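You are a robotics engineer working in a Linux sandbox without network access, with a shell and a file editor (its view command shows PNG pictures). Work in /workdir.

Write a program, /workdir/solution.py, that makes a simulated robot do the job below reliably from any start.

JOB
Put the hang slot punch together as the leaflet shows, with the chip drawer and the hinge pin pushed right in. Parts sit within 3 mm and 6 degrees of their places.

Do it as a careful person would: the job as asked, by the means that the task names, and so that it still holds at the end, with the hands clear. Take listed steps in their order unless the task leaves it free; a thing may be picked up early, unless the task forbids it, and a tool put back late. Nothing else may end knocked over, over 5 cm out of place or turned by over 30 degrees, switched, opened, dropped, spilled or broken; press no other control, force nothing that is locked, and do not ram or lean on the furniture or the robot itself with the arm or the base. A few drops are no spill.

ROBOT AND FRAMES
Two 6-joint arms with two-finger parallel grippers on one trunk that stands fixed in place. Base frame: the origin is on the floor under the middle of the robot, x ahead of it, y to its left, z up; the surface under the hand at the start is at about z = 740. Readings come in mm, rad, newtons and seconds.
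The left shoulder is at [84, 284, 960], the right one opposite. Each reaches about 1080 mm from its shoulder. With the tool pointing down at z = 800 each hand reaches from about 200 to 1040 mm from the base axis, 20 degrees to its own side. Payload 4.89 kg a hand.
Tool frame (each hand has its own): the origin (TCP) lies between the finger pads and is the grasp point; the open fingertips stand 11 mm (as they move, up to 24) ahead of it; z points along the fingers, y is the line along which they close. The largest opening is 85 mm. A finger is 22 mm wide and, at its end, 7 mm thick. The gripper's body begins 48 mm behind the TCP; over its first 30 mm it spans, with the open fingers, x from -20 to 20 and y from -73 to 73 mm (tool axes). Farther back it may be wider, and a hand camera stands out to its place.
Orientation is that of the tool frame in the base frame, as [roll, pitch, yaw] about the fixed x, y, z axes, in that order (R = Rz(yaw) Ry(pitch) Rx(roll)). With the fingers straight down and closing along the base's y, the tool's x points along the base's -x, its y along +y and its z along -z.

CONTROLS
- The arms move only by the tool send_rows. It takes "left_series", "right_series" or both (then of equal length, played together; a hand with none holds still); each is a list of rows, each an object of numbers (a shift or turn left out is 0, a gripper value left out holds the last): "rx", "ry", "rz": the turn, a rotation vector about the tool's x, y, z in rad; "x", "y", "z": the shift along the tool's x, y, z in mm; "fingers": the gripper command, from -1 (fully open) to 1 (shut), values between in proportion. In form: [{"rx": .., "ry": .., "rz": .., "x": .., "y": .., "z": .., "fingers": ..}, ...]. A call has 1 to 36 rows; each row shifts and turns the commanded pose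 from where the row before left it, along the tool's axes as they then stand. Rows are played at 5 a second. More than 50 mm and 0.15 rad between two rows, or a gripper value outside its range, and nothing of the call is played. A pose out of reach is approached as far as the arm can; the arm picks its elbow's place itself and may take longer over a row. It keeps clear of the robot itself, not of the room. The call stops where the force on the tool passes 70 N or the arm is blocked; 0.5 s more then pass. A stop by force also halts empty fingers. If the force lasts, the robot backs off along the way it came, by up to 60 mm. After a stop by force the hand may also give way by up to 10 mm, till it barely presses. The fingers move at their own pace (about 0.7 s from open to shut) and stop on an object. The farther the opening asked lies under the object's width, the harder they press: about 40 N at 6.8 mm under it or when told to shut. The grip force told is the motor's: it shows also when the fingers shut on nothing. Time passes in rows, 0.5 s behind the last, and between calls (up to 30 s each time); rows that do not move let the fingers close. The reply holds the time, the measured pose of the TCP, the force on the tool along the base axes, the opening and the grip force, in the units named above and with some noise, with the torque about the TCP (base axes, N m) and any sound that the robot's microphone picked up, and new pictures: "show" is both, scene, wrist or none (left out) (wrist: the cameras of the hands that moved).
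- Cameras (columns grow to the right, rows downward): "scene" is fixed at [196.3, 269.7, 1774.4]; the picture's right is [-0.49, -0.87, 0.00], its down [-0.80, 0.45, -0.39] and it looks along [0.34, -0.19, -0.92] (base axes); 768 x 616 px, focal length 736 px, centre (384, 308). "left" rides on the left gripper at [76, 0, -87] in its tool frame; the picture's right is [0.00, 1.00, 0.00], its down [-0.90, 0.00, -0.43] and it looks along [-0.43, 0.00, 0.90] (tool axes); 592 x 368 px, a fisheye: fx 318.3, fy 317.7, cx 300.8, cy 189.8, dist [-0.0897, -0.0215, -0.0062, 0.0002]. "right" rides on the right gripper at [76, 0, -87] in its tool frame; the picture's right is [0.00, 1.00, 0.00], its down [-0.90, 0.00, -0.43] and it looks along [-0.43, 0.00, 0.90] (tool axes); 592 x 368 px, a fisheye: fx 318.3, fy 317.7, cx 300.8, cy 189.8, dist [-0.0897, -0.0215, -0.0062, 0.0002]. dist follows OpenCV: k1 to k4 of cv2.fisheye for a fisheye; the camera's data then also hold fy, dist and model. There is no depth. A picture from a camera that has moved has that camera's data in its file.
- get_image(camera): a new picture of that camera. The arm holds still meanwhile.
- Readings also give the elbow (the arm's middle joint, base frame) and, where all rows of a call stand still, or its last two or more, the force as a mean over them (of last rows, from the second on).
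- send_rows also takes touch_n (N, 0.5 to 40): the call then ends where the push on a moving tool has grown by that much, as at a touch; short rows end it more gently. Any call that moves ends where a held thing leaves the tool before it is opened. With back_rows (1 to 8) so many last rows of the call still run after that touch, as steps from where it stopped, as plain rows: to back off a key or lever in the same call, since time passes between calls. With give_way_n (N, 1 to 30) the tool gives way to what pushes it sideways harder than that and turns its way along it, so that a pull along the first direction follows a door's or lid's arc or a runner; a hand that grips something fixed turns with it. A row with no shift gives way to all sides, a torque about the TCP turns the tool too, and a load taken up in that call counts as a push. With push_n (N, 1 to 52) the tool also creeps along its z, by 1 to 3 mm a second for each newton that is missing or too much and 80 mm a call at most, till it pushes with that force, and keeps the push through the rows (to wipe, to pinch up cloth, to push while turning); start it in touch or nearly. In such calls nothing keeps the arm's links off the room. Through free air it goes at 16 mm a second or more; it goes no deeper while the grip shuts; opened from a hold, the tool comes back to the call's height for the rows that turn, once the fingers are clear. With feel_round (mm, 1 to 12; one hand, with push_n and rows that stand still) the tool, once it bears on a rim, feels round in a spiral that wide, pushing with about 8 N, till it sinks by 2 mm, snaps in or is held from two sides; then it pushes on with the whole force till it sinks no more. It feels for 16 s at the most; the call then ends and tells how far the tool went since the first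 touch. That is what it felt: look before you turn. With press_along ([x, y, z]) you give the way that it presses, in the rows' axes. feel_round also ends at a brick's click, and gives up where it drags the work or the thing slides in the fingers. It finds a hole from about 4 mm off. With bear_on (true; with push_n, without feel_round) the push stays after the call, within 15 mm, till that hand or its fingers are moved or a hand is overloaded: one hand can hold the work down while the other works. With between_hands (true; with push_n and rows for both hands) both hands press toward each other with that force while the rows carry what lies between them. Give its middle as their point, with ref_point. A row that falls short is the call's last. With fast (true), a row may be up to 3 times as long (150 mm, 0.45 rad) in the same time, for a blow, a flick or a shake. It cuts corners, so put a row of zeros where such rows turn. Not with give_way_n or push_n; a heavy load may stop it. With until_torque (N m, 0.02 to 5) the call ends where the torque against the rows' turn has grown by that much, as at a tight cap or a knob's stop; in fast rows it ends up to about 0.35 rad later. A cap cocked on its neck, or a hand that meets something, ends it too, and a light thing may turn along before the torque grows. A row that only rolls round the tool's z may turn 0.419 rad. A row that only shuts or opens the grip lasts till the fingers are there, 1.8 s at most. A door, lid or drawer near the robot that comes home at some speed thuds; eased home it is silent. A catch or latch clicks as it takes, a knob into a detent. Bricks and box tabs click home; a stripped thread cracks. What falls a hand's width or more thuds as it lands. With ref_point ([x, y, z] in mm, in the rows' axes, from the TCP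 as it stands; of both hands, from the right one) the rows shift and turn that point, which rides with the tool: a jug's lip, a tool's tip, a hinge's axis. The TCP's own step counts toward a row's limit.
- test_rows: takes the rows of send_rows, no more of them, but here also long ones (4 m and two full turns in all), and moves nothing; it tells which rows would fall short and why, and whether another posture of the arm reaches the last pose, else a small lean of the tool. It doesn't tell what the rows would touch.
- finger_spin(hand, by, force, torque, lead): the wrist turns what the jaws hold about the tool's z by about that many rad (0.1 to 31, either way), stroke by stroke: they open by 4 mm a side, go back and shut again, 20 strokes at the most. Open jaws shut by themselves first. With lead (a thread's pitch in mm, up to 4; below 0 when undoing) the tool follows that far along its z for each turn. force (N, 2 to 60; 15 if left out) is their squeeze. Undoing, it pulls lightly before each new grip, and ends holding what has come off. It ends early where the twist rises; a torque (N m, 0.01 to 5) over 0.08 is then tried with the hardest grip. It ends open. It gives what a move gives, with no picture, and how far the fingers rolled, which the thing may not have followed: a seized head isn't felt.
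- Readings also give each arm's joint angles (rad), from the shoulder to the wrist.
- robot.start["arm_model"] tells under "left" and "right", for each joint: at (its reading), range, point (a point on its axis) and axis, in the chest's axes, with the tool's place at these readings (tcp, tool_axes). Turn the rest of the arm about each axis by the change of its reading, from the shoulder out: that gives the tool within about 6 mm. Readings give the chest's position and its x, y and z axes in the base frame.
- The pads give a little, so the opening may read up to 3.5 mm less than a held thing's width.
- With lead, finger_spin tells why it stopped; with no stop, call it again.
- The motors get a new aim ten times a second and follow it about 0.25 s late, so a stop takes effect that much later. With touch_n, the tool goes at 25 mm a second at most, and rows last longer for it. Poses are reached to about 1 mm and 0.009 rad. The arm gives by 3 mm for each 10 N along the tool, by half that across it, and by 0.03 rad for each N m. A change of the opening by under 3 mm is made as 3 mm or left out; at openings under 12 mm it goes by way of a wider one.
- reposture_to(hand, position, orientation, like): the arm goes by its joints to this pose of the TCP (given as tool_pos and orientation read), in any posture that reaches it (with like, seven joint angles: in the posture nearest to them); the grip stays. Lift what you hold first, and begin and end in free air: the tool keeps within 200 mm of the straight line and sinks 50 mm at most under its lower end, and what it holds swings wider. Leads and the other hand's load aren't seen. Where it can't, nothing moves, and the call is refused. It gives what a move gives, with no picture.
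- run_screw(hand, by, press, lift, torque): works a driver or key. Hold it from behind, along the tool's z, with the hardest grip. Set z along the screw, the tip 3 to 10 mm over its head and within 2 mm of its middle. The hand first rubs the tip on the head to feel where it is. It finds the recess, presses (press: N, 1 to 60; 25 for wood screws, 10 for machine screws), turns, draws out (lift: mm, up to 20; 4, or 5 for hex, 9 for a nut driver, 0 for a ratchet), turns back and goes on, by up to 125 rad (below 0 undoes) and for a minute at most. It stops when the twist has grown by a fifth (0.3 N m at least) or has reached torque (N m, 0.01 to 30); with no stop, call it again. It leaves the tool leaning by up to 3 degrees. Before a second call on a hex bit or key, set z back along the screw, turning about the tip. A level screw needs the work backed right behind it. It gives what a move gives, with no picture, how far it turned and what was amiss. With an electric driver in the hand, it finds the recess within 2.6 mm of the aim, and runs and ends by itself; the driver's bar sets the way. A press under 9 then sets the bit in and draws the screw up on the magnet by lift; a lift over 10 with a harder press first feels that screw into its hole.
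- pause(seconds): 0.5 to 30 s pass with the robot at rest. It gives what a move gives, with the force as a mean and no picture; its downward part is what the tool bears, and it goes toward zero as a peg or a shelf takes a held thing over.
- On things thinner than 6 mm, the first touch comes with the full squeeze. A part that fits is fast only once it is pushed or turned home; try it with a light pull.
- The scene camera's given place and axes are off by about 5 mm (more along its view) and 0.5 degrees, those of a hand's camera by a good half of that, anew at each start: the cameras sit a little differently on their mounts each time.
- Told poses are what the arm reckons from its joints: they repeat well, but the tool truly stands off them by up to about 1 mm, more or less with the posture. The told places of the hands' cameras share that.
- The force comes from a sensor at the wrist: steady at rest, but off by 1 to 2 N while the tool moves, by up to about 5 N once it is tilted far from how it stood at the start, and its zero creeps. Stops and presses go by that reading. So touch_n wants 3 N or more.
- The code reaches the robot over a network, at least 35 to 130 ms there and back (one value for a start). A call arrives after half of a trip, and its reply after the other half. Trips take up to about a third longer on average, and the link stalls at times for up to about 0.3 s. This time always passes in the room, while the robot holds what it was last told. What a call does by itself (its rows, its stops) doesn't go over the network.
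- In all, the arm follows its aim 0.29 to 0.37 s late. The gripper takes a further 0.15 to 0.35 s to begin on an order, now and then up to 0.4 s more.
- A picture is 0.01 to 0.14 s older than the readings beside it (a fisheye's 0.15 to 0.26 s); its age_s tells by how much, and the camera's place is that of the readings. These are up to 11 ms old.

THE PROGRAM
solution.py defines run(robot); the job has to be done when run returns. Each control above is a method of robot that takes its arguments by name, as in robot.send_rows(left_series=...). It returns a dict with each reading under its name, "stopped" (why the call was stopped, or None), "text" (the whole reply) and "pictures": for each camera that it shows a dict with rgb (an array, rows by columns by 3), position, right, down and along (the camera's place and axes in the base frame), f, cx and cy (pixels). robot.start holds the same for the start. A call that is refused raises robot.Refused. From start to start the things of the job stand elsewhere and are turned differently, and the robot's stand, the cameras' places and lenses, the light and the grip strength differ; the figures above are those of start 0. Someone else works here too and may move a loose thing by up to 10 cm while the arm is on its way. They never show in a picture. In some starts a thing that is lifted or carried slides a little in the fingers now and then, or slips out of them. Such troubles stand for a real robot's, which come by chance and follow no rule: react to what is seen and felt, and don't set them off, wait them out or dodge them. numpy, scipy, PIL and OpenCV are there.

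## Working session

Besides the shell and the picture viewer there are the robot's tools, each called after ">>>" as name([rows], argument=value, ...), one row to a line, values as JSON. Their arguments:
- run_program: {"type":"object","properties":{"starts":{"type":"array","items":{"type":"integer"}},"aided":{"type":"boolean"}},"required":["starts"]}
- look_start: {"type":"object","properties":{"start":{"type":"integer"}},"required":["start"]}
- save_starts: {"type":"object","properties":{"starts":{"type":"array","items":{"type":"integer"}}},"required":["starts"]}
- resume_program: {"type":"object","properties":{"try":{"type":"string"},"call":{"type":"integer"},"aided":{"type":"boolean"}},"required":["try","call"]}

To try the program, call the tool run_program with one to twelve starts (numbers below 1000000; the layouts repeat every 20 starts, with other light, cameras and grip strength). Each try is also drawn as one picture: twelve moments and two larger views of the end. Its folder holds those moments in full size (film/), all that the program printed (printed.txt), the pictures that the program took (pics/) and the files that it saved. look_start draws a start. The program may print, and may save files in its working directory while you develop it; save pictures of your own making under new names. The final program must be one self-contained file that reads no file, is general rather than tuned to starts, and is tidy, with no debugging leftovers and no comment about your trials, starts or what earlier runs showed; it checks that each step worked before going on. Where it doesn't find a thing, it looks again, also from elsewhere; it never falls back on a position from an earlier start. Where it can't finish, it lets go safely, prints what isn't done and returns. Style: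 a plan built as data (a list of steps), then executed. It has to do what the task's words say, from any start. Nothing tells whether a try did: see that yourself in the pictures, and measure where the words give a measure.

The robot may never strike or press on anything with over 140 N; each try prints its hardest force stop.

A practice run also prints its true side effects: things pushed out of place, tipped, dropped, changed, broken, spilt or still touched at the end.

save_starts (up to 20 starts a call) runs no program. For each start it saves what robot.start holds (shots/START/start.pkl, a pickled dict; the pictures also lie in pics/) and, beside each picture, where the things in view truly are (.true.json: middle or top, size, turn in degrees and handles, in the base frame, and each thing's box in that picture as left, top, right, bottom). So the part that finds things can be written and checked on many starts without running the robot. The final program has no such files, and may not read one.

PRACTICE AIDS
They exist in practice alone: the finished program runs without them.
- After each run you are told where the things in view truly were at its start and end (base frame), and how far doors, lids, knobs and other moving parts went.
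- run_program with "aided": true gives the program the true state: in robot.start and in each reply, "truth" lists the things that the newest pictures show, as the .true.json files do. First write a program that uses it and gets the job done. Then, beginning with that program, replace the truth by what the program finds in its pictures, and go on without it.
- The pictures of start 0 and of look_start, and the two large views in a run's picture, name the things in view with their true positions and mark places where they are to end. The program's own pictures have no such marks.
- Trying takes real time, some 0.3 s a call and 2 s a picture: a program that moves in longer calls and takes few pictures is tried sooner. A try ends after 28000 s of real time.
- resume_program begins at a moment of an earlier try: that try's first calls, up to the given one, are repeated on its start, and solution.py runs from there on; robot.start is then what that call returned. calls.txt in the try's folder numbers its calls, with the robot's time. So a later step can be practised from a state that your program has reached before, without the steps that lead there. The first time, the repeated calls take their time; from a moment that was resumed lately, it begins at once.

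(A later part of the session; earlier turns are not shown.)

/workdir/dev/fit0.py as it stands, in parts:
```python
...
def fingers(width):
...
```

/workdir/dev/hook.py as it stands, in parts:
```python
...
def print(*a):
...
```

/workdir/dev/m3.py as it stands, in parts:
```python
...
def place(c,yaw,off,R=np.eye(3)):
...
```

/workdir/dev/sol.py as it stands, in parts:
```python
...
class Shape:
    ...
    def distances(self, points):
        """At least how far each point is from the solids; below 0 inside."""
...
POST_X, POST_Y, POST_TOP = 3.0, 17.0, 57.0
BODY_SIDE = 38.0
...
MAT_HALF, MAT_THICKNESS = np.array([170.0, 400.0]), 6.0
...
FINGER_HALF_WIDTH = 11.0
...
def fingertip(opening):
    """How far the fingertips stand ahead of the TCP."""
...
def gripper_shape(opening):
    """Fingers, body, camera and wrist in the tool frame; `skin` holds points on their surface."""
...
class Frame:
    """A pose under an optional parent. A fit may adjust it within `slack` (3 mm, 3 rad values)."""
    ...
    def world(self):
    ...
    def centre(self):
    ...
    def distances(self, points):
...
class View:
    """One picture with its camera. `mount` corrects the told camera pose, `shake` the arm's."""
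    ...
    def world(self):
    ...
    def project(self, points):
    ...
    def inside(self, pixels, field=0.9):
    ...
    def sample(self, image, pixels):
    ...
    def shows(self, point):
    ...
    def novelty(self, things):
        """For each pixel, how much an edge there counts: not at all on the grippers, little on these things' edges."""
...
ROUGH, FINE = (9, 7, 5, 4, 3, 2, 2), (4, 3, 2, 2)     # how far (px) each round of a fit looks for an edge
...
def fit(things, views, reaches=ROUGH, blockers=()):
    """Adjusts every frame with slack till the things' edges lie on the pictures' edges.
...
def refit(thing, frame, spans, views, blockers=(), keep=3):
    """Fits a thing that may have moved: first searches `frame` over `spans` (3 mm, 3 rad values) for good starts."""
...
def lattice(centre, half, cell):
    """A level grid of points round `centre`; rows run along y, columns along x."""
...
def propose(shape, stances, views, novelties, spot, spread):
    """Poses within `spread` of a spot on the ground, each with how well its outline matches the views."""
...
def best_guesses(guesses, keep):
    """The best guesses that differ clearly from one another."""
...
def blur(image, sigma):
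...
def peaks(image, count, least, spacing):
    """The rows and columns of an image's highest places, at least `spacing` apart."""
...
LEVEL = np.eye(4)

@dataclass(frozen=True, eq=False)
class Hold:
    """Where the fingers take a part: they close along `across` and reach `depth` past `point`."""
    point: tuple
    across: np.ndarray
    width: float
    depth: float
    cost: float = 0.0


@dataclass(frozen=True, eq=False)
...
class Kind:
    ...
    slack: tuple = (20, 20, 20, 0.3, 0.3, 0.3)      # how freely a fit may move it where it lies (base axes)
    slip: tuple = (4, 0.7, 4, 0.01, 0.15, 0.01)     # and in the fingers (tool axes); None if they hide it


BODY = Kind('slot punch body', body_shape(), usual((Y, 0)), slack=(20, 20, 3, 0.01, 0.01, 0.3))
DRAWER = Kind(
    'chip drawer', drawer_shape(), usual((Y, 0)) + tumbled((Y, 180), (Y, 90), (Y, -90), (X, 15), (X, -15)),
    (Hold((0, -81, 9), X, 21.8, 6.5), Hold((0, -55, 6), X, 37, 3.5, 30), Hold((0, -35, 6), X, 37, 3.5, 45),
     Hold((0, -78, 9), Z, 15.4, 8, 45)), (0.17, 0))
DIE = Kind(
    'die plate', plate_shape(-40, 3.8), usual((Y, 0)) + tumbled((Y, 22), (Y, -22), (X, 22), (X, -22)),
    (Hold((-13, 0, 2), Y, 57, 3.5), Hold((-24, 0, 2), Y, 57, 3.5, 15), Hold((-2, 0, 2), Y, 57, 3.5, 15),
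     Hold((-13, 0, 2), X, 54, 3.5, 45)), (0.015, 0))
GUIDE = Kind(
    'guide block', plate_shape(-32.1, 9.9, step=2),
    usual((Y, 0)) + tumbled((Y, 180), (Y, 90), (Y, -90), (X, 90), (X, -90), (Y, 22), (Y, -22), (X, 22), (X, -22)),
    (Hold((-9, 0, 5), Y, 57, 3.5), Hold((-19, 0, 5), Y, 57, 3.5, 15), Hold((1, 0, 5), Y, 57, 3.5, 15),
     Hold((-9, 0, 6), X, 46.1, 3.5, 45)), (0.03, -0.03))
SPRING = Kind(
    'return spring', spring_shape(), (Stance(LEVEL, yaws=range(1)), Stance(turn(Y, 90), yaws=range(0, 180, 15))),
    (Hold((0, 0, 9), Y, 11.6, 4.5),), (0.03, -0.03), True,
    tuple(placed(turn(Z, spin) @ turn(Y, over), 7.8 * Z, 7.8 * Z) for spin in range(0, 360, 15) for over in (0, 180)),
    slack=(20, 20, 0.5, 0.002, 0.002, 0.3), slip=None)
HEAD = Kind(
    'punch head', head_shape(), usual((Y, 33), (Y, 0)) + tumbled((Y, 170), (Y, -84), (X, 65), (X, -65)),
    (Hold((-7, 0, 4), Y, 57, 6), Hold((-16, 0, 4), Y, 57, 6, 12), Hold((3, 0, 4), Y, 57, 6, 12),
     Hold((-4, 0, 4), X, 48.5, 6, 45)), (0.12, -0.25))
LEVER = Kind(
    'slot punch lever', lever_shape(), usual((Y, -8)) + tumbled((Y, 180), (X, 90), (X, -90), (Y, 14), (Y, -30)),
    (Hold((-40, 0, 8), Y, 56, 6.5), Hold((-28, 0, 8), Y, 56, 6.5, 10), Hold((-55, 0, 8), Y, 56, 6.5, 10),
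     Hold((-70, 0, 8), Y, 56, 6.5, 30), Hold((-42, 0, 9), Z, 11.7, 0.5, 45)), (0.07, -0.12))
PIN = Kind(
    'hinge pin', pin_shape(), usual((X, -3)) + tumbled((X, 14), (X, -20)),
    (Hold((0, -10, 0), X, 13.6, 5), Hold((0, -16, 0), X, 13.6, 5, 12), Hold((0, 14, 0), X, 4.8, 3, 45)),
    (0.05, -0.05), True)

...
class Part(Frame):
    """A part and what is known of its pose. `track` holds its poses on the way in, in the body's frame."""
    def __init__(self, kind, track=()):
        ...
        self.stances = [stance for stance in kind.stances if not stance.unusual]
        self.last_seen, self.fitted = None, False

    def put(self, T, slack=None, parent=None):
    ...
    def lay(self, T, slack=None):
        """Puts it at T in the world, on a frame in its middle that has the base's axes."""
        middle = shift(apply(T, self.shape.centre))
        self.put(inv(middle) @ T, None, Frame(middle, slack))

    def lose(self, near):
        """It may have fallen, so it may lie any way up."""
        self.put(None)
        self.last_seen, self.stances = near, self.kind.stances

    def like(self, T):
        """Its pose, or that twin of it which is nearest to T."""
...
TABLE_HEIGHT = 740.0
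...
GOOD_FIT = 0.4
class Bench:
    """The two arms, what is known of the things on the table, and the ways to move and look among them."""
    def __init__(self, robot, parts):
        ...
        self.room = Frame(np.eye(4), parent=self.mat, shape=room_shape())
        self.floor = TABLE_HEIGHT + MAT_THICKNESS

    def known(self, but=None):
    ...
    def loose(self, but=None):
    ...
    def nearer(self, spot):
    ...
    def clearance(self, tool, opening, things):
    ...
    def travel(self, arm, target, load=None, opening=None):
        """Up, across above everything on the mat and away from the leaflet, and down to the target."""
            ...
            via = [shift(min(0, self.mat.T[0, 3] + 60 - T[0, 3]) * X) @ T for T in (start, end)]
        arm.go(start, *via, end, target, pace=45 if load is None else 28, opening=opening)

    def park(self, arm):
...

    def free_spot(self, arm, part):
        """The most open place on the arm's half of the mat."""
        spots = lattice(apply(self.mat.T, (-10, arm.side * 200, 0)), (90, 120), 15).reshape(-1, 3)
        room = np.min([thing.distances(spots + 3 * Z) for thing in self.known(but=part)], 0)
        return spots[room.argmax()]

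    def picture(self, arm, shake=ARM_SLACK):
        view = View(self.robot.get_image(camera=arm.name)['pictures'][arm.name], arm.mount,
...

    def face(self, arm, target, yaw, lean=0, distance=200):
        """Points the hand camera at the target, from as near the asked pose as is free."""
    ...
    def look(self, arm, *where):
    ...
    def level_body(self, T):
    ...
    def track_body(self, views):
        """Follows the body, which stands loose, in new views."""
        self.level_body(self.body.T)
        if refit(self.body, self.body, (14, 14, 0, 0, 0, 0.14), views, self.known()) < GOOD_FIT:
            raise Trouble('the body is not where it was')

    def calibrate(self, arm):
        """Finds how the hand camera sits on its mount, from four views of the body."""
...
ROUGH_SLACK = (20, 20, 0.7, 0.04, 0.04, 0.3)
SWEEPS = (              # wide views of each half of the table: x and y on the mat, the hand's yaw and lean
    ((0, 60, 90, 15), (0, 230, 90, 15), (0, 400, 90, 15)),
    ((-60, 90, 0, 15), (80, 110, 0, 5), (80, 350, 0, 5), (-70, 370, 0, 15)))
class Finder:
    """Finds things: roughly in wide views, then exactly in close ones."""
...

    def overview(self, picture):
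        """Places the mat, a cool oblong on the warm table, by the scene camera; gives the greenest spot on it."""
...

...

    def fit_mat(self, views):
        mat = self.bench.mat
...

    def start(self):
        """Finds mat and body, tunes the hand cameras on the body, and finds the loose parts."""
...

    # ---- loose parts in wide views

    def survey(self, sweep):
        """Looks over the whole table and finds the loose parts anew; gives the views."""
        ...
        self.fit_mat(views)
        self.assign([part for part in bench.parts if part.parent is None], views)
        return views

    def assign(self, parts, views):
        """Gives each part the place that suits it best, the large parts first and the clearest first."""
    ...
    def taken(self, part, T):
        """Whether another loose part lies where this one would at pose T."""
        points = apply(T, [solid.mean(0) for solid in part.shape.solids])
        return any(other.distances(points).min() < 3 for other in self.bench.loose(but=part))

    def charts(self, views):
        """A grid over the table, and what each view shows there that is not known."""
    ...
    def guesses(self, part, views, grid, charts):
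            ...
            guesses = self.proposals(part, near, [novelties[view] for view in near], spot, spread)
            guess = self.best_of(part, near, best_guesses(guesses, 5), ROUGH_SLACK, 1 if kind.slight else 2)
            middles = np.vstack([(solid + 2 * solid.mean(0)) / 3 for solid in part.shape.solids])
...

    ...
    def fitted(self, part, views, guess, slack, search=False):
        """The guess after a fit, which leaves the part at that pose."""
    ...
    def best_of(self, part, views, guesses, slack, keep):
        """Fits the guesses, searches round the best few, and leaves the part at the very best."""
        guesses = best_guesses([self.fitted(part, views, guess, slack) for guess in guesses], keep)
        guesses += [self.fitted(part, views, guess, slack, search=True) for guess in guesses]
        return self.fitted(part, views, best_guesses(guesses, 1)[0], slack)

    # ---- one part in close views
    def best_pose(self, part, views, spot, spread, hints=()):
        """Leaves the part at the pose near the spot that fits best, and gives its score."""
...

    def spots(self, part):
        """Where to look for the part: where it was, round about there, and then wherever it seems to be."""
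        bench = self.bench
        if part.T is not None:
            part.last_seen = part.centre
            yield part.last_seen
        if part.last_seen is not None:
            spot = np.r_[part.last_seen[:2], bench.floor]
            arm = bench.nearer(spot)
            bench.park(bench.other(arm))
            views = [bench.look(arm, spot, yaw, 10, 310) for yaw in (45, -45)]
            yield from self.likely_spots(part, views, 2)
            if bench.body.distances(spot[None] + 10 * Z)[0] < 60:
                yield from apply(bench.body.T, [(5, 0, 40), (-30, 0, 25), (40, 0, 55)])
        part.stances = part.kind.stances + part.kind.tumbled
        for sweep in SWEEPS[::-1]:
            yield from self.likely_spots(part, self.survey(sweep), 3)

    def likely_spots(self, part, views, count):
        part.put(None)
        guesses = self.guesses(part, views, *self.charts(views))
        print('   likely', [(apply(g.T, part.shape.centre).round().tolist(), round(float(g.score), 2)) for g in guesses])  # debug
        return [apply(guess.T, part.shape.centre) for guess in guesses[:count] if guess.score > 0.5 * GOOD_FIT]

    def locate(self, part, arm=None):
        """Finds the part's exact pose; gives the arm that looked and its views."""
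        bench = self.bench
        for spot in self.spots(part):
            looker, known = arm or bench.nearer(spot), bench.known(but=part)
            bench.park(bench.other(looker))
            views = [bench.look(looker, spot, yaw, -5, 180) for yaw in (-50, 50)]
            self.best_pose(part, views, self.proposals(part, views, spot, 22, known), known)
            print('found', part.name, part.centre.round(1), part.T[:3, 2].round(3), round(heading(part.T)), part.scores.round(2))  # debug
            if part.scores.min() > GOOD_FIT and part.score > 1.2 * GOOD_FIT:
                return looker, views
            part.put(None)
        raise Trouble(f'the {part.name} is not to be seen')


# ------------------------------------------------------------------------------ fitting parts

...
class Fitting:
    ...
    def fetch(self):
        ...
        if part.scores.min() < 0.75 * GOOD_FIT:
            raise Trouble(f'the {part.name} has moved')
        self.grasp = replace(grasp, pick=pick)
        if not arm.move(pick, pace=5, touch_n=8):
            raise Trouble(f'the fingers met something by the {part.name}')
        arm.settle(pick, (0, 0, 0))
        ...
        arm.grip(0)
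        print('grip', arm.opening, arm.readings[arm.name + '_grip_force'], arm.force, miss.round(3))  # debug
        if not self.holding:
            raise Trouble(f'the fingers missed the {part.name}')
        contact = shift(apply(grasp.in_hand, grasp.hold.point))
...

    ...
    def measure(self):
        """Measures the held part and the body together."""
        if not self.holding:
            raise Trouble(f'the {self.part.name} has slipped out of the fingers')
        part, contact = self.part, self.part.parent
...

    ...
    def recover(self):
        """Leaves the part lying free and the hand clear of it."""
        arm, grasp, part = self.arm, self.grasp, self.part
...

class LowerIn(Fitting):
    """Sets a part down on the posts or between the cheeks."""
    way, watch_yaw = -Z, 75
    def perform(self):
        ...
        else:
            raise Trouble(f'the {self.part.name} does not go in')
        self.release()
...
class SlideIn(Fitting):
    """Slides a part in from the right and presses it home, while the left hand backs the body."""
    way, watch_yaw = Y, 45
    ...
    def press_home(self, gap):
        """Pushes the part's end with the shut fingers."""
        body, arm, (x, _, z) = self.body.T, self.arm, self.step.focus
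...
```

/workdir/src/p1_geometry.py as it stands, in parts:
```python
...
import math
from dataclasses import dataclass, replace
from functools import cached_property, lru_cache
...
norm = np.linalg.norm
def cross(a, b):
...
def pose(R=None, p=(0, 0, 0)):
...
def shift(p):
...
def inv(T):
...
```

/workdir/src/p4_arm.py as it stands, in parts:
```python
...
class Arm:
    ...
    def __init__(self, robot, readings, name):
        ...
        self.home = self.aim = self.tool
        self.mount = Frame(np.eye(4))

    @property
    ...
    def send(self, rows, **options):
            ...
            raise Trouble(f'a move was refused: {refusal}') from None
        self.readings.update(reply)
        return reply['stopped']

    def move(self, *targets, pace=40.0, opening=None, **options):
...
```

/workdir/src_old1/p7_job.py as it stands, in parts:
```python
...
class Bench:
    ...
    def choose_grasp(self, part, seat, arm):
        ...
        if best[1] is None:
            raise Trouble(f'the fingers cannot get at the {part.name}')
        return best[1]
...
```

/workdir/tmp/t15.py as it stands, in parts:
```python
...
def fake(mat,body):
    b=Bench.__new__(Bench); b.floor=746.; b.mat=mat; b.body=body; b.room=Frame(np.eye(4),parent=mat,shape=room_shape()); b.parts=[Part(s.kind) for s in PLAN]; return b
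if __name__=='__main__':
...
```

```bash
cd /workdir; python3 - <<'E'
p='src/p7_search.py'; s=open(p).read()
a=s.index('    def overview('); b=s.index('    def fit_mat(')
s=s[:a]+'''    @staticmethod
    def overview(picture, height):
        """The scene camera's picture laid out on a level grid of 4 mm: the grid, and the logs of red, green and blue."""
        view, grid = View(picture, Frame(LEVEL)), lattice((500, 50, height), (400, 700), 4)
        pixels = view.project(grid)
        return grid, *np.moveaxis(np.log(view.sample(view.soft, pixels).clip(0) + 8), -1, 0) * view.inside(pixels)

    def place_mat(self, picture):
        """Places the mat roughly: it is a cool oblong on the warm table."""
        grid, red, _, blue = self.overview(picture, self.bench.floor)
        size = np.int32(MAT_HALF / 2) + 1
        inner, outer = (cv2.boxFilter(red - blue, -1, tuple(s.tolist()), normalize=False) for s in (size, size + 10))
        contrast = (outer - inner) / ((size + 10).prod() - size.prod()) - inner / size.prod()
        margin = np.s_[size[1] // 2:-size[1] // 2, size[0] // 2:-size[0] // 2]
        self.bench.mat.T = shift(grid[margin][peaks(contrast[margin], 1, -np.inf, 1)[0]])

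    def find_body(self):
        """Looks for the body from above, where it is the green thing on the mat, and then more closely."""
        bench, body = self.bench, self.bench.body
        for arm in bench.arms:
            bench.park(arm)
        picture = bench.robot.get_image(camera='scene')['pictures']['scene']
        if bench.mat.slack is None:
            self.place_mat(picture)
        grid, red, green, blue = self.overview(picture, bench.floor + 30)
        on_mat = (abs(grid - bench.mat.T[:3, 3])[..., :2] < MAT_HALF).all(-1)
        greenness = blur(np.float32(on_mat * (green - np.maximum(red, blue)).clip(0) ** 2), 8)
        spot = grid[peaks(greenness, 1, -1, 1)[0]] - 30 * Z
        for arm, yaw in ((bench.left, 0), (bench.right, 45), (bench.left, -45)):
            bench.level_body(shift(spot))
            bench.park(bench.other(arm))
            view = bench.look(arm, spot, yaw, 10, 290)
            guesses = propose(body.shape, body.stances, [view], [view.novelty(())], spot, 60)
            guess = self.best_of(body, [view], best_guesses(guesses, 6), np.inf, 2)
            bench.level_body(guess.T)
            print('body', spot, to_twist(guess.T).round(3), round(guess.score, 2))  # debug
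            if guess.score > GOOD_FIT:
                bench.body_known = True
                return
        raise Trouble('the body is not to be seen')

'''+s[b:]
a=s.index('    def start(self):'); b=s.index('    # ---- loose parts in wide views')
s=s[:a]+s[b:]
s=s.replace("self.assign([part for part in bench.parts if part.parent is None], views)","self.assign([part for part in bench.parts if not part.fitted], views)")
s=s.replace("ROUGH_SLACK, 1 if kind.slight else 2)","ROUGH_SLACK, 0 if kind.slight else 2)")
s=s.replace('''        """Fits the guesses, searches round the best few, and leaves the part at the very best."""
        guesses = best_guesses([self.fitted(part, views, guess, slack) for guess in guesses], keep)
        guesses += [self.fitted(part, views, guess, slack, search=True) for guess in guesses]
''','''        """Fits the guesses, searches round the best few, and leaves the part at the very best."""
        guesses = [self.fitted(part, views, guess, slack) for guess in guesses]
        guesses += [self.fitted(part, views, guess, slack, search=True)
                    for guess in best_guesses(guesses, keep) if guess.score > 0.6 * GOOD_FIT]
''')
s=s.replace('''        return any(other.distances(points).min() < 3 for other in self.bench.loose(but=part))''','''        return any(other.distances(points).min() < 3 for other in self.bench.loose(but=part)
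                   if part.kind.slight or not other.kind.slight)''')
a=s.index('    def spots(')
s=s[:a]+'''    def spots(self, part):
        """Where to look for the part: where it was, round about there, and then wherever it seems to be."""
        bench = self.bench
        if part.T is not None:
            part.last_seen = part.centre
            yield part.last_seen
        if part.last_seen is not None:
            spot = np.r_[part.last_seen[:2], bench.floor]
            arm = bench.nearer(spot)
            bench.park(bench.other(arm))
            views = [bench.look(arm, spot, yaw, 10, 310) for yaw in (45, -45)]
            guesses = self.likely(part, views)
            yield from (apply(guess.T, part.shape.centre) for guess in guesses[:2] if guess.score > GOOD_FIT)
            if bench.body.distances([spot + 10 * Z])[0] < 50:
                yield apply(bench.body.T @ part.track[0], part.shape.centre)
                yield from apply(bench.body.T, [(-32, 0, 25), (45, 0, 55), (5, 35, 25), (5, -35, 25)])
            yield from (apply(guess.T, part.shape.centre) for guess in guesses[:3])
        part.stances = part.kind.stances
        for sweep in SWEEPS[::-1]:
            yield from (apply(guess.T, part.shape.centre) for guess in self.likely(part, self.survey(sweep))[:3])

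    def likely(self, part, views):
        part.put(None)
        guesses = self.guesses(part, views, *self.charts(views))
        print('   likely', [(apply(g.T, part.shape.centre).round().tolist(), round(float(g.score), 2)) for g in guesses])  # debug
        return [guess for guess in guesses if guess.score > 0.5 * GOOD_FIT and not self.taken(part, guess.T)]

    def locate(self, part, arm=None):
        """Finds the part's exact pose; gives the arm that looked and its views."""
        bench = self.bench
        for count, spot in enumerate(self.spots(part)):
            looker = arm or bench.nearer(spot)
            bench.park(bench.other(looker))
            self.looks += 1
            views = [bench.look(looker, spot, yaw, -5, 180) for yaw in CLOSE_YAWS[part.looks % len(CLOSE_YAWS)]]
            part.looks += 1
            track = [bench.body.T @ T for T in part.track]
            score = self.best_pose(part, views, spot, 22, [T for T in track if norm(apply(T, part.shape.centre) - spot) < 45])
            print('found', part.name, part.centre.round(1), part.world[2, :3].round(3), round(heading(part.world)), part.scores.round(2), round(score, 2))  # debug
            if score > max(GOOD_FIT, 0.51 - 0.015 * count) and not self.taken(part, part.world):
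                self.check_neighbours(part, views)
                return looker, views
            part.put(None)
        raise Trouble(f'the {part.name} is not to be seen')

    def check_neighbours(self, part, views):
        """Makes sure of the loose parts that lie where the fingers may want to go."""
        shakes = [view.shake.T for view in views]
        for other in self.bench.loose(but=part):
            was, spot = other.world, other.centre
            if part.distances(apply(was, other.shape.points)).min() < 35 and all(view.shows(spot) for view in views):
                score = self.best_pose(other, views, spot, 12, [was])
                print('   neighbour', other.name, spot.round(1), other.centre.round(1), round(score, 2))  # debug
                if score < 0.7 * GOOD_FIT:
                    other.lose(spot)
                elif score < 1.2 * GOOD_FIT or self.taken(other, other.world):
                    other.lay(was)
        for view, shake in zip(views, shakes):
            view.shake.T = shake


'''
s=s.replace("            self.looks += 1\n","")
s=s.replace("SWEEPS = (  ","CLOSE_YAWS = ((-50, 50), (-75, 15), (-15, 75))\nSWEEPS = (  ")
open(p,'w').write(s)

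p='src/p5_parts.py'; s=open(p).read()
s=s.replace("self.last_seen, self.fitted = None, False","self.last_seen, self.looks, self.fitted = None, 0, False")
s=s.replace('''        self.put(inv(middle) @ T, None, Frame(middle, slack))
''','''        self.put(inv(middle) @ T, None, Frame(middle, slack))
        self.fitted = False
''')
s=s.replace("self.last_seen, self.stances = near, self.kind.stances","self.last_seen, self.stances, self.fitted = near, self.kind.stances, False")
s=s.replace("    (0.05, -0.05), True)","    (0.05, -0.05), True, tuple(turn(Y, spin) for spin in range(0, 360, 8)))")
s=s.replace('''    slip: tuple = (4, 0.7, 4, 0.01, 0.15, 0.01)     # and in the fingers (tool axes); None if they hide it
''','''    slip: tuple = (4, 0.7, 4, 0.01, 0.15, 0.01)     # and in the fingers (tool axes); None if they hide it

    @cached_property
    def grips(self):
        """Every hold with every tool pose, in the part's frame, that takes it there."""
        grips = []
        for hold, flip, lean in itertools.product(self.holds, (1, -1), range(0, 360, 6)):
            y, z = flip * hold.across, apply(turn(hold.across, lean) @ swing(Y, hold.across), -Z)
            grips.append((hold, pose(np.transpose([cross(y, z), y, z]), hold.point + z * (hold.depth - fingertip(hold.width)))))
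        return grips
''')
s+='''@dataclass(frozen=True, eq=False)
class Grasp:
    arm: Arm
    pick: np.ndarray            # the tool's pose in the world
    in_hand: np.ndarray         # the part's pose in the tool frame
    hold: Hold
    opening: float


'''
open(p,'w').write(s)

p='src/p4_arm.py'; s=open(p).read()
s=s.replace("        self.mount = Frame(np.eye(4))\n","        self.hand, self.mount = Frame(self.tool), Frame(np.eye(4))\n")
s=s.replace("        self.readings.update(reply)\n","        self.readings.update(reply)\n        self.hand.T = self.tool\n")
open(p,'w').write(s)

p='src/p6_bench.py'; s=open(p).read()
s=s.replace("        self.floor = TABLE_HEIGHT + MAT_THICKNESS\n","        self.floor, self.body_known = TABLE_HEIGHT + MAT_THICKNESS, False\n")
s=s.replace('''        arm.go(start, *via, end, target, pace=45 if load is None else 28, opening=opening)
''','''        if load is None:
            arm.go(start, *via, end, target, pace=45, opening=opening)
        else:
            arm.go(start, *via, end, shift(min(25, end[2, 3] - target[2, 3]) * Z) @ target, pace=28)
            arm.go(target, pace=5, touch_n=10)
''')
a=s.index('    def free_spot('); b=s.index('    def picture(')
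s=s[:a]+'''    def free_spot(self, arm, part):
        """The most open place on the arm's end of the mat."""
        spots = lattice(apply(self.mat.T, (0, arm.side * 250, 0)), (100, 80), 10).reshape(-1, 3)
        room = np.min([thing.distances(spots + 3 * Z) for thing in self.known(but=part)], 0)
        return spots[np.minimum(room, (MAT_HALF - abs(apply(inv(self.mat.T), spots)[:, :2])).min(1)).argmax()]

'''+s[b:]
s=s.replace('''            raise Trouble('the body is not where it was')''','''            self.level_body(self.body.prior)
            self.body_known = False
            raise Trouble('the body is not where it was')''').replace("views, self.known()) < GOOD_FIT:","views, self.known()) < 0.85 * GOOD_FIT:")
open(p,'w').write(s)
E
cat > src/p8_skills.py <<'E'
# ------------------------------------------------------------------------------ handling parts

HOVER = 42.0            # how far short of a part the open fingers wait
STEEPEST = 58           # the most that a hand leans from straight down


class Handling:
    """Picks one part up, and sets it down at a free place in the stance in which it is best picked up."""

    def __init__(self, bench, finder, part):
        self.bench, self.finder, self.part = bench, finder, part
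        self.arm, self.grasp, self.closed, self.failed = None, None, False, []

    @property
    def holding(self):
        return self.closed and abs(self.arm.opening - self.grasp.hold.width + 1) < 3.5

    @property
    def in_hand(self):
        return self.part.parent.T @ self.part.T

    def tilt_cost(self, hold, tool):
        """The cost of a grip for setting the part down: how far the hand would have to lean."""
        lean = angle(tool[:3, 2], -self.part.kind.stances[0].pose[2, :3])
        return hold.cost / 3 + lean / 6 + 2 * max(0, lean - 45)

    def choose_grasp(self, arm, grip_cost, suits=lambda grasp: True):
        """The cheapest grasp that the arm reaches, that has room for the fingers and that suits; or None."""
        bench, part, kind = self.bench, self.part, self.part.kind
        options, lying = [], part.world @ np.array(kind.twins)
        for hold, tool in kind.grips:
            picks, cost = lying @ tool, grip_cost(hold, tool)
            leans, rolls = np.degrees(np.arccos(-picks[:, 2, 2].clip(-1, 1))), np.degrees(np.arcsin(picks[:, 2, 1].clip(-1, 1)))
            costs = cost + (leans ** 2 + rolls ** 2) / 90 + 3 * (1 + picks[:, 0, 0])
            options += [(costs[i], picks[i], tool, hold)
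                        for i in np.flatnonzero((leans < STEEPEST) & (abs(rolls) < 35) & (cost < np.inf))]
        near = [thing for thing in bench.known(but=part) if thing.distances([part.centre])[0] < 220] + [bench.mat]
        best, least = None, np.inf
        for cost, pick, tool, hold in sorted(options, key=lambda option: option[0]):
            if cost >= least:
                break
            cost += sum(80 / (1 + (apart(pick, other, 25) / 8) ** 2) for other in self.failed)
            if cost >= least or not all(arm.reaches(pick @ shift(-back * Z), bench.room) for back in (0, HOVER)):
                continue
            for aside in (0, -4, 4, -8, 8):
                for shy in np.arange(0, 4.3, 0.6):
                    move = shift((aside, 0, -shy))
                    if bench.clearance(pick @ move, hold.width, [bench.room, *near]) > 0.9:
                        break
                else:
                    continue
                for gap in (7, 4):
                    grasp = Grasp(arm, pick @ move, inv(tool @ move), hold, hold.width + 2 * gap)
                    total = cost + 3 * abs(aside) + 6 * shy + 4 * (7 - gap)
                    if total < least:
                        room = min(bench.clearance(grasp.pick @ shift(-back * Z), grasp.opening, near)
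                                   for back in (0, 14, 28, HOVER))
                        total += 8 * max(0, 8 - room)
                        if (room > 0.7 and total < least and bench.clearance(grasp.pick, hold.width + 3, [part]) > 0.3
                                and suits(grasp)):
                            best, least = grasp, total
        print('   grasp cost', round(least, 1))  # debug
        return best

    def take(self, grasp, views):
        """Goes to the part, looks once more, and grips it."""
        bench, part, arm, before = self.bench, self.part, grasp.arm, self.part.world
        self.arm = arm
        self.failed.append(grasp.pick)
        bench.park(bench.other(arm))
        bench.travel(arm, grasp.pick @ shift(-HOVER * Z), opening=grasp.opening)
        fit([part], views + [bench.picture(arm, shake=None)], (5,) + FINE, bench.known())
        pick = part.world @ inv(before) @ grasp.pick
        print('pick', arm.name, pick[:3, 3].round(1), np.round(lean_and_yaw(pick)[0], 2), round(lean_and_yaw(pick)[1]), grasp.hold.point, grasp.opening, 'moved', (pick - grasp.pick)[:3, 3].round(1), part.scores.round(2))  # debug
        if part.scores.min() < 0.75 * GOOD_FIT:
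            raise Trouble(f'the {part.name} has moved')
        self.grasp = grasp
        if arm.move(pick @ shift(-6 * Z), pace=5, touch_n=8) and arm.move(pick, pace=2, touch_n=8):
            arm.settle(pick, (0, 0, 0))
        elif norm((arm.tool - pick)[:3, 3]) < 2.5:
            arm.go(shift(0.5 * Z) @ arm.aim)
        else:
            raise Trouble(f'the fingers met something by the {part.name}')
        miss = to_twist(inv(arm.tool) @ pick) * (1, 0, 1, 0, 1, 0)
        arm.grip(0)
        print('grip', arm.opening, arm.readings[arm.name + '_grip_force'], arm.force, miss.round(3))  # debug
        if abs(arm.opening - grasp.hold.width + 1) > 3.5:
            raise Trouble(f'the fingers missed the {part.name}')
        self.closed = True
        self.failed.pop()
        contact = shift(apply(grasp.in_hand, grasp.hold.point))
        part.put(inv(contact) @ grasp.in_hand, None, Frame(from_twist(miss) @ contact, part.kind.slip, arm.hand))

    def let_go(self):
        """Opens the fingers and draws them back."""
        arm, opening = self.arm, self.grasp.opening
        if arm.opening < opening - 2:
            arm.grip(min(opening, arm.opening + 11) if self.holding else opening)
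        self.grasp, self.closed = None, False
        arm.go(arm.aim @ shift(-HOVER * Z), pace=12)

    def set_down(self):
        bench, arm, part, in_hand = self.bench, self.arm, self.part, self.in_hand
        spot, up, options = bench.free_spot(arm, part), in_hand[:3, :3] @ part.kind.stances[0].pose[2, :3], []
        points = np.vstack([apply(in_hand, part.shape.corners), gripper_shape(round(arm.opening)).skin])
        for yaw, axis, lean in itertools.product(range(-180, 180, 30), (X, Y), range(-54, 55, 3)):
            R = turn(Z, yaw) @ DOWN @ turn(axis, lean)
            tool = placed(R, apply(in_hand, part.shape.centre), spot)
            tool[2, 3] += spot[2] - apply(tool, points)[:, 2].min()
            drop = apply(tool @ in_hand, part.shape.corners)[:, 2].min() - spot[2]
            options.append((angle(R[:3, :3] @ up, Z) + 4 * drop + abs(yaw) / 60, tool))
        bench.park(bench.other(arm))
        for _, tool in sorted(options, key=lambda option: option[0]):
            if (bench.clearance(tool, self.grasp.opening, bench.known(but=part)) > 6
                    and all(arm.reaches(tool @ shift(-back * Z), bench.room) for back in (0, HOVER))):
                print('set down', part.name, spot, round(_, 1))  # debug
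                bench.travel(arm, shift(6 * Z) @ tool, part)
                arm.move(shift(-2 * Z) @ tool, pace=1, touch_n=4)
                break
        else:
            raise Trouble(f'there is no place for the {part.name}')
        if not self.holding:
            raise Trouble(f'the {part.name} has slipped out of the fingers')
        part.lay(part.world)
        if angle(arm.tool[:3, :3] @ up, Z) > 20:
            part.lose(part.centre)
        part.stances = part.kind.stances
        self.let_go()

    def move_aside(self, looker, views):
        """Moves the part, just located, to a free place. False if the fingers cannot get at it."""
        grasp = self.choose_grasp(looker, self.tilt_cost) or self.choose_grasp(self.bench.other(looker), self.tilt_cost)
        if grasp:
            self.take(grasp, views)
            self.set_down()
        return bool(grasp)

    def recover(self):
        """Leaves the part lying free and the hand clear of it."""
        if self.grasp is None:
            return
        if self.holding:
            with suppress(Trouble):
                return self.set_down()
        if self.holding:
            with suppress(Trouble):
                self.arm.move(shift((self.bench.floor - self.arm.aim[2, 3]) * Z) @ self.arm.aim, pace=3, touch_n=5)
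        if self.closed:
            self.part.lose(self.part.centre)
        self.part.stances = self.part.kind.stances
        with suppress(Trouble):
            self.let_go()


# ------------------------------------------------------------------------------ fitting parts

FIRM_PUSH = 30.0        # N
WATCHER_SLACK = (1.5, 1.5, 1.5, 0.003, 0.003, 0.003)
SEAT_SLACK = (5, 5, 5, 0.1, 0.1, 0.1)


class Fitting(Handling):
    """One step: a hand fetches the part and brings it to its seat while the other hand watches."""
    way = None          # in the body's frame: the direction in which the part goes in,
    camera_side = None  # the side from which the hand's own camera sees that best,
    lean = 0            # and how far the hand leans back from the body
    watch_yaw = 0

    def __init__(self, bench, finder, step, part):
        super().__init__(bench, finder, part)
        self.step, self.body, self.helping = step, bench.body, None

    @property
    def watcher(self):
        return self.bench.other(self.arm)

    def before_seat(self, gap, nudge=(0, 0, 0)):
        """The part's pose in the world when it still has `gap` to go."""
        return self.body.T @ shift(nudge - gap * self.way) @ self.step.seat

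    def offset(self):
        """How the part stands to its seat: the way still to go, the shift across that way, and the turn (rad)."""
        seat = self.before_seat(0)
        twist = to_twist(inv(seat) @ self.part.like(seat))
        return -twist[:3] @ self.way, norm(cross(twist[:3], self.way)), norm(twist[3:])

    def within(self, gap):
        """Whether the part is in line with its seat and no farther than `gap` from it."""
        along, across, turned = self.offset()
        return -3 < along < gap and across < 2.4 and turned < max(0.085, 1.7 / self.part.shape.radius)

    # ---- fetching

    def grip_cost(self, hold, tool):
        off = angle(tool[:3, 2], apply(turn(X, self.lean), -Z))
        return hold.cost + off ** 2 / 45 + 40 * (tool[:3, 0] @ self.camera_side < 0) if off < 52 else np.inf

    def finger_room(self, grasp, gap):
        bench, tool = self.bench, self.before_seat(gap) @ inv(grasp.in_hand)
        return bench.clearance(tool, grasp.hold.width + 10, [bench.room, *bench.known(but=self.part)])

    def suits(self, grasp):
        """Whether the part can go in while it is held so."""
        return (self.finger_room(grasp, self.step.enough - 0.5) > 0.3
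                and grasp.arm.reaches(self.before_seat(self.step.start) @ inv(grasp.in_hand), self.bench.room))

    def move_other(self, other):
        self.helping = Handling(self.bench, self.finder, other)
        if not self.helping.move_aside(*self.finder.locate(other)):
            raise Trouble(f'the {other.name} is in the way')

    def fetch(self):
        """Takes the part so that it can go in, after moving it or its neighbour if need be. False if it is in already."""
        bench, part = self.bench, self.part
        for _ in range(4):
            self.arm, views = self.finder.locate(part, self.only_arm)
            if self.within(self.step.enough if self.only_arm else 2.5):
                return False
            for arm in (self.arm,) if self.only_arm else (self.arm, self.watcher):
                grasp = self.choose_grasp(arm, self.grip_cost, self.suits)
                if grasp:
                    self.take(grasp, views)
                    return True
            if not self.move_aside(self.arm, views):
                gaps = {other: other.distances(apply(part.world, part.shape.points)).min() for other in bench.loose(but=part)}
                if min(gaps.values(), default=np.inf) > 30:
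                    break
                self.move_other(min(gaps, key=gaps.get))
        raise Trouble(f'the fingers cannot get at the {part.name}')

    def recover(self):
        if self.helping:
            self.helping.recover()
        super().recover()

    # ---- going in

    def two_views(self):
        """What both hands see of the body, which is followed in these views."""
        bench = self.bench
        bench.face(self.watcher, apply(self.body.T, self.step.focus),
                   heading(self.body.T) - self.watcher.side * self.watch_yaw, -28, 220)
        views = [bench.picture(self.arm, shake=None), bench.picture(self.watcher, WATCHER_SLACK)]
        bench.track_body(views)
        return views

    def measure(self):
        """Measures the held part and the body together."""
        if not self.holding:
            raise Trouble(f'the {self.part.name} has slipped out of the fingers')
        part, contact, known = self.part, self.part.parent, self.bench.known()
        views, contact.prior = self.two_views(), contact.T
        was = contact.T  # debug
        if contact.slack:
            refit(part, contact, np.multiply(contact.slack, (1.5, 0, 1.5, 0, 1, 0)), views, known)
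            fit([part, self.body], views, FINE, known)
        print('  measure', part.scores.round(2), 'slip', to_twist(inv(was) @ contact.T).round(3), 'body', self.body.scores.round(2), to_twist(self.body.T).round(3))  # debug

    def line_up(self, nudge):
        """Brings the held part in line with its seat, looking again after every large correction."""
        arm = self.arm
        for _ in range(4):
            self.measure()
            ready = self.before_seat(self.step.start, nudge)
            off = to_twist(inv(self.part.world) @ ready)
            arm.settle(ready @ inv(self.in_hand), apply(self.in_hand, self.step.lead), self.body.T[:3, :3] @ self.way)
            print('  off', off.round(3), 'left', to_twist(inv(ready) @ self.part.world).round(3))  # debug
            if norm(off * np.r_[1 - abs(self.way), 60, 60, 60]) < 3:
                return

    def advance(self, stages):
        """Moves the held part in by stages (gap, pace, force) till a touch; gives the gap that is left."""
        arm, way = self.arm, self.body.T[:3, :3] @ self.way
        for gap, pace, force in stages:
            free = arm.move(shift((self.offset()[0] - gap) * way) @ arm.aim, pace=pace, touch_n=force)
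            print('  gap', round(self.offset()[0], 1), 'force', arm.force, self.watcher.force, 'free' if free else 'STOP')  # debug
            if not free:
                break
        return self.offset()[0]

    def insert(self):
        """Lines the part up and moves it in; where it catches, it is drawn back and tried a little aside."""
        step, arm = self.step, self.arm
        self.bench.travel(arm, self.before_seat(step.start + 4, 4 * Z) @ inv(self.in_hand), self.part)
        for nudge in step.nudges:
            self.line_up(np.array(nudge))
            ready = arm.aim
            if self.go_in() < step.enough:
                self.part.put(inv(self.body.T) @ self.part.world, None, self.body)
                self.part.fitted = True
                return self.let_go()
            self.come_back(ready)
        raise Trouble(f'the {self.part.name} does not go in')

    def come_back(self, ready):
        self.arm.go(ready, pace=4)

    def inspect(self):
        """Looks at the part, let go, from two sides, and makes sure that it sits in its place."""
        part, views, known = self.part, self.two_views(), self.bench.known()
        results = []
        for i, T in enumerate(part.track[:6]):
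            part.put(T, SEAT_SLACK, self.body)
            results.append((fit([part], views, (5,) + FINE, known) - 0.08 * (i > 0), part.T))
        score, part.T = max(results, key=lambda result: result[0])
        part.slack = None
        print('  inspect', part.name, np.round([r[0] for r in results], 2), to_twist(inv(part.track[0]) @ part.T).round(3), self.body.scores.round(2), to_twist(self.body.T).round(3))  # debug
        if score < 0.95 * GOOD_FIT or not self.within(self.flush):
            part.lay(part.world)
            part.stances = part.kind.stances
            raise Trouble(f'the {part.name} does not sit in its place')

    def attempt(self):
        if not self.bench.body_known:
            self.finder.find_body()
        self.clear_way()
        if self.fetch():
            self.insert()
        elif self.within(self.flush):
            self.part.put(self.step.seat, None, self.body)
            self.part.fitted = True
            return
        self.press_home()
        self.inspect()


class LowerIn(Fitting):
    """Sets a part down on the posts or between the cheeks."""
    way, camera_side, watch_yaw, flush, only_arm = -Z, -X, 75, 2.5, None

    def clear_way(self):
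        """From above, nothing is in the way."""

    def go_in(self):
        return self.advance([(self.step.start - 8, 1.0, self.step.touch), (-2, 2.2, 7)])

    def press_home(self):
        """Its weight keeps it down."""


class SlideIn(Fitting):
    """Slides a part in from the right and presses it home, while the left hand backs the body."""
    way, camera_side, lean, watch_yaw, flush = Y, Y, 12, 45, 1.5

    @property
    def only_arm(self):
        return self.bench.right

    def pusher(self, gap):
        """The right hand's pose as its shut fingers touch the end of the part, `gap` before the seat."""
        x, _, z = self.step.focus
        butt = self.step.seat[1, 3] + self.part.shape.corners[:, 1].min() - gap
        return self.body.T @ placed(turn(X, 15) @ turn(Z, 90) @ DOWN, (-FINGER_HALF_WIDTH, 0, fingertip(0)), (x, butt, z))

    def backer(self, gap):
        """The left hand's pose with its fingertips `gap` from the body's far side, in line with the push."""
        x, _, z = self.step.focus
        return self.body.T @ placed(turn(X, -22) @ turn(Z, -90) @ DOWN, (-FINGER_HALF_WIDTH, 0, fingertip(10)),
                                    (x, BODY_SIDE + gap, max(z, 15)))

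    def clear_way(self):
        """Moves other parts out of the lane in which the part and the fingers will go."""
        bench, gaps = self.bench, np.arange(0, self.step.start + 10, 8)
        lane = np.vstack([apply(self.before_seat(gap), self.part.shape.points[::2]) for gap in gaps]
                         + [apply(self.pusher(gap - 10), gripper_shape(34).skin) for gap in gaps]
                         + [apply(self.backer(gap), gripper_shape(10).skin) for gap in (0, 15)])
        for other in bench.loose(but=self.part):
            print('   lane', other.name, other.distances(lane).min().round()) if other.distances(lane).min() < 30 else 0  # debug
            if other.distances(lane).min() < 9:
                self.move_other(other)

    def back_body(self):
        if apart(self.watcher.aim, self.backer(0.7), 50) > 6:
            self.bench.travel(self.watcher, self.backer(12), opening=10)
            self.watcher.move(self.backer(0.7), pace=2.5, touch_n=6)

    def unback_body(self):
        self.watcher.go(shift(15 * self.body.T[:3, 1]) @ self.watcher.aim, pace=5)

    def go_in(self):
        step = self.step
        short = next((gap for gap in np.arange(7, step.enough, 2) if self.finger_room(self.grasp, gap) > 2), step.enough - 2)
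        self.back_body()
        return self.advance([(step.start - 9, 3, step.touch), (step.start - 17, 1.0, step.touch), (short, 2.2, 16)])

    def come_back(self, ready):
        super().come_back(ready)
        self.unback_body()

    def press_home(self):
        """Pushes the part's end with the shut fingers."""
        bench, arm, gap = self.bench, self.arm, max(0, self.offset()[0])
        arm.go(shift(-(gap + 18) * self.body.T[:3, 1]) @ arm.aim)
        self.back_body()
        bench.travel(arm, self.pusher(gap + 16), opening=0)
        arm.move(self.pusher(gap + 4), pace=4, touch_n=15)
        arm.move(self.pusher(-24), pace=1.2, touch_n=FIRM_PUSH)
        print('  push', ((arm.tool - self.pusher(0))[:3, 3] @ self.body.T[:3, 1]).round(1), arm.force, self.watcher.force, self.watcher.tool[:3, 3], arm.readings['stopped'])  # debug
        arm.go(self.pusher(gap + 16), pace=5)
        self.unback_body()
        self.part.put(self.step.seat, None, self.body)
        self.part.fitted = True

    def inspect(self):
        self.bench.face(self.arm, apply(self.body.T, self.step.focus), heading(self.body.T) + 40, -5, 200)
        super().inspect()


E
cat > src/p9_plan.py <<'E'
# ---------------------------------------------------------------------------------- the plan

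@dataclass(frozen=True, eq=False)
class Step:
    """One picture of the leaflet. Poses and points are in the body's frame."""
    kind: Kind
    skill: type
    seat: np.ndarray
    start: float                # the part is lined up this far before its seat
    enough: float               # it is safely in once it is this near its seat
    focus: tuple                # where it goes in
    nudges: tuple               # where it is tried, one place after the other
    touch: float = 7.0          # the force (N) that tells that it has caught on its way in
    lead: tuple = (0, 0, 0)     # the point of the part that goes in first, in the part's frame

    @property
    def track(self):
        return [shift(-gap * self.skill.way) @ self.seat for gap in np.arange(0, self.start, 4)]


def nudges(*shifts):
    """Twice where it is measured to be, then to either side by each of the shifts."""
    return (0 * X, 0 * X, *(sign * way for way in shifts for sign in (1, -1)))


PLAN = [
    Step(DRAWER, SlideIn, shift((-20.1, 30, 2.3)), 80, 58, (-20.1, -48, 10), nudges(1.2 * X, Z), 10),
    Step(DIE, LowerIn, shift((POST_X, 0, 20)), 41, 4.5, (-5, 0, 45), nudges(X, Y)),
    Step(GUIDE, LowerIn, shift((POST_X, 0, 24)), 37, 3, (-5, 0, 45), nudges(X, Y)),
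    Step(SPRING, LowerIn, shift((POST_X, -POST_Y, 34)), 27, 13, (POST_X, -POST_Y, 50), nudges(1.8 * X)[1:], 4.5),
    Step(SPRING, LowerIn, shift((POST_X, POST_Y, 34)), 27, 13, (POST_X, POST_Y, 50), nudges(1.8 * X)[1:], 4.5),
    Step(HEAD, LowerIn, shift((POST_X, 0, 50)), 12, 2.2, (-5, 0, 50), nudges(X, Y)),
    Step(LEVER, LowerIn, shift((45, 0, 60)), 24, 1.8, (15, 0, 60), nudges(0.8 * Y, X)),
    Step(PIN, SlideIn, shift((45, -BODY_SIDE, 60)), 88, 50, (45, -48, 60), nudges(1.2 * X, 1.2 * Z), 10, (0, 76, 0)),
]
ATTEMPTS = 7


def persist(name, action, recover=lambda: None, attempts=3):
    """Tries an action till it works; False if it never does."""
    for _ in range(attempts):
        print('==', name)  # debug
        try:
            action()
            return True
        except Trouble as trouble:
            print(f'{name}: {trouble}')
            recover()
    return False


def prepare(bench, finder):
    """Finds mat and body, tunes the hand cameras on the body, and looks the loose parts over."""
    finder.place_mat(bench.robot.start['pictures']['scene'])
    finder.find_body()
    for arm in bench.arms:
        bench.park(bench.other(arm))
        bench.calibrate(arm)
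    finder.survey(SWEEPS[0])


def run(robot):
    bench = Bench(robot, [Part(step.kind, step.track) for step in PLAN])
    finder = Finder(bench)
    fittings = [step.skill(bench, finder, step, part) for step, part in zip(PLAN, bench.parts)]
    to_do = list(fittings)
    if persist('looking round', lambda: prepare(bench, finder)):
        while to_do and persist(to_do[0].part.name, to_do[0].attempt, to_do[0].recover, ATTEMPTS):
            to_do.pop(0)
    if not to_do:
        drawer = fittings[0]
        if not (persist('last look', drawer.inspect, attempts=1) or persist(drawer.part.name, drawer.attempt, drawer.recover)):
            to_do = [drawer]
    for arm in bench.arms:
        persist(f'clearing the {arm.name} hand', lambda: bench.park(arm))
    if to_do:
        print('Not done:', ', '.join(fitting.part.name for fitting in to_do))
    else:
        print(f'The punch is put together.')
E
sed -i 's/^from dataclasses import/from contextlib import suppress\nfrom dataclasses import/' src/p1_geometry.py
sed -i "s/print(f'The punch/print('The punch/" src/p9_plan.py
sed -i "s/b.parts=\[Part(s.kind) for s in PLAN\]/b.parts=[Part(s.kind,s.track) for s in PLAN]/" tmp/t15.py
python3 dev/build.py && python3 -m pyflakes dev/sol.py 2>&1 | head
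```

```text
python3.13: No module named pyflakes
```

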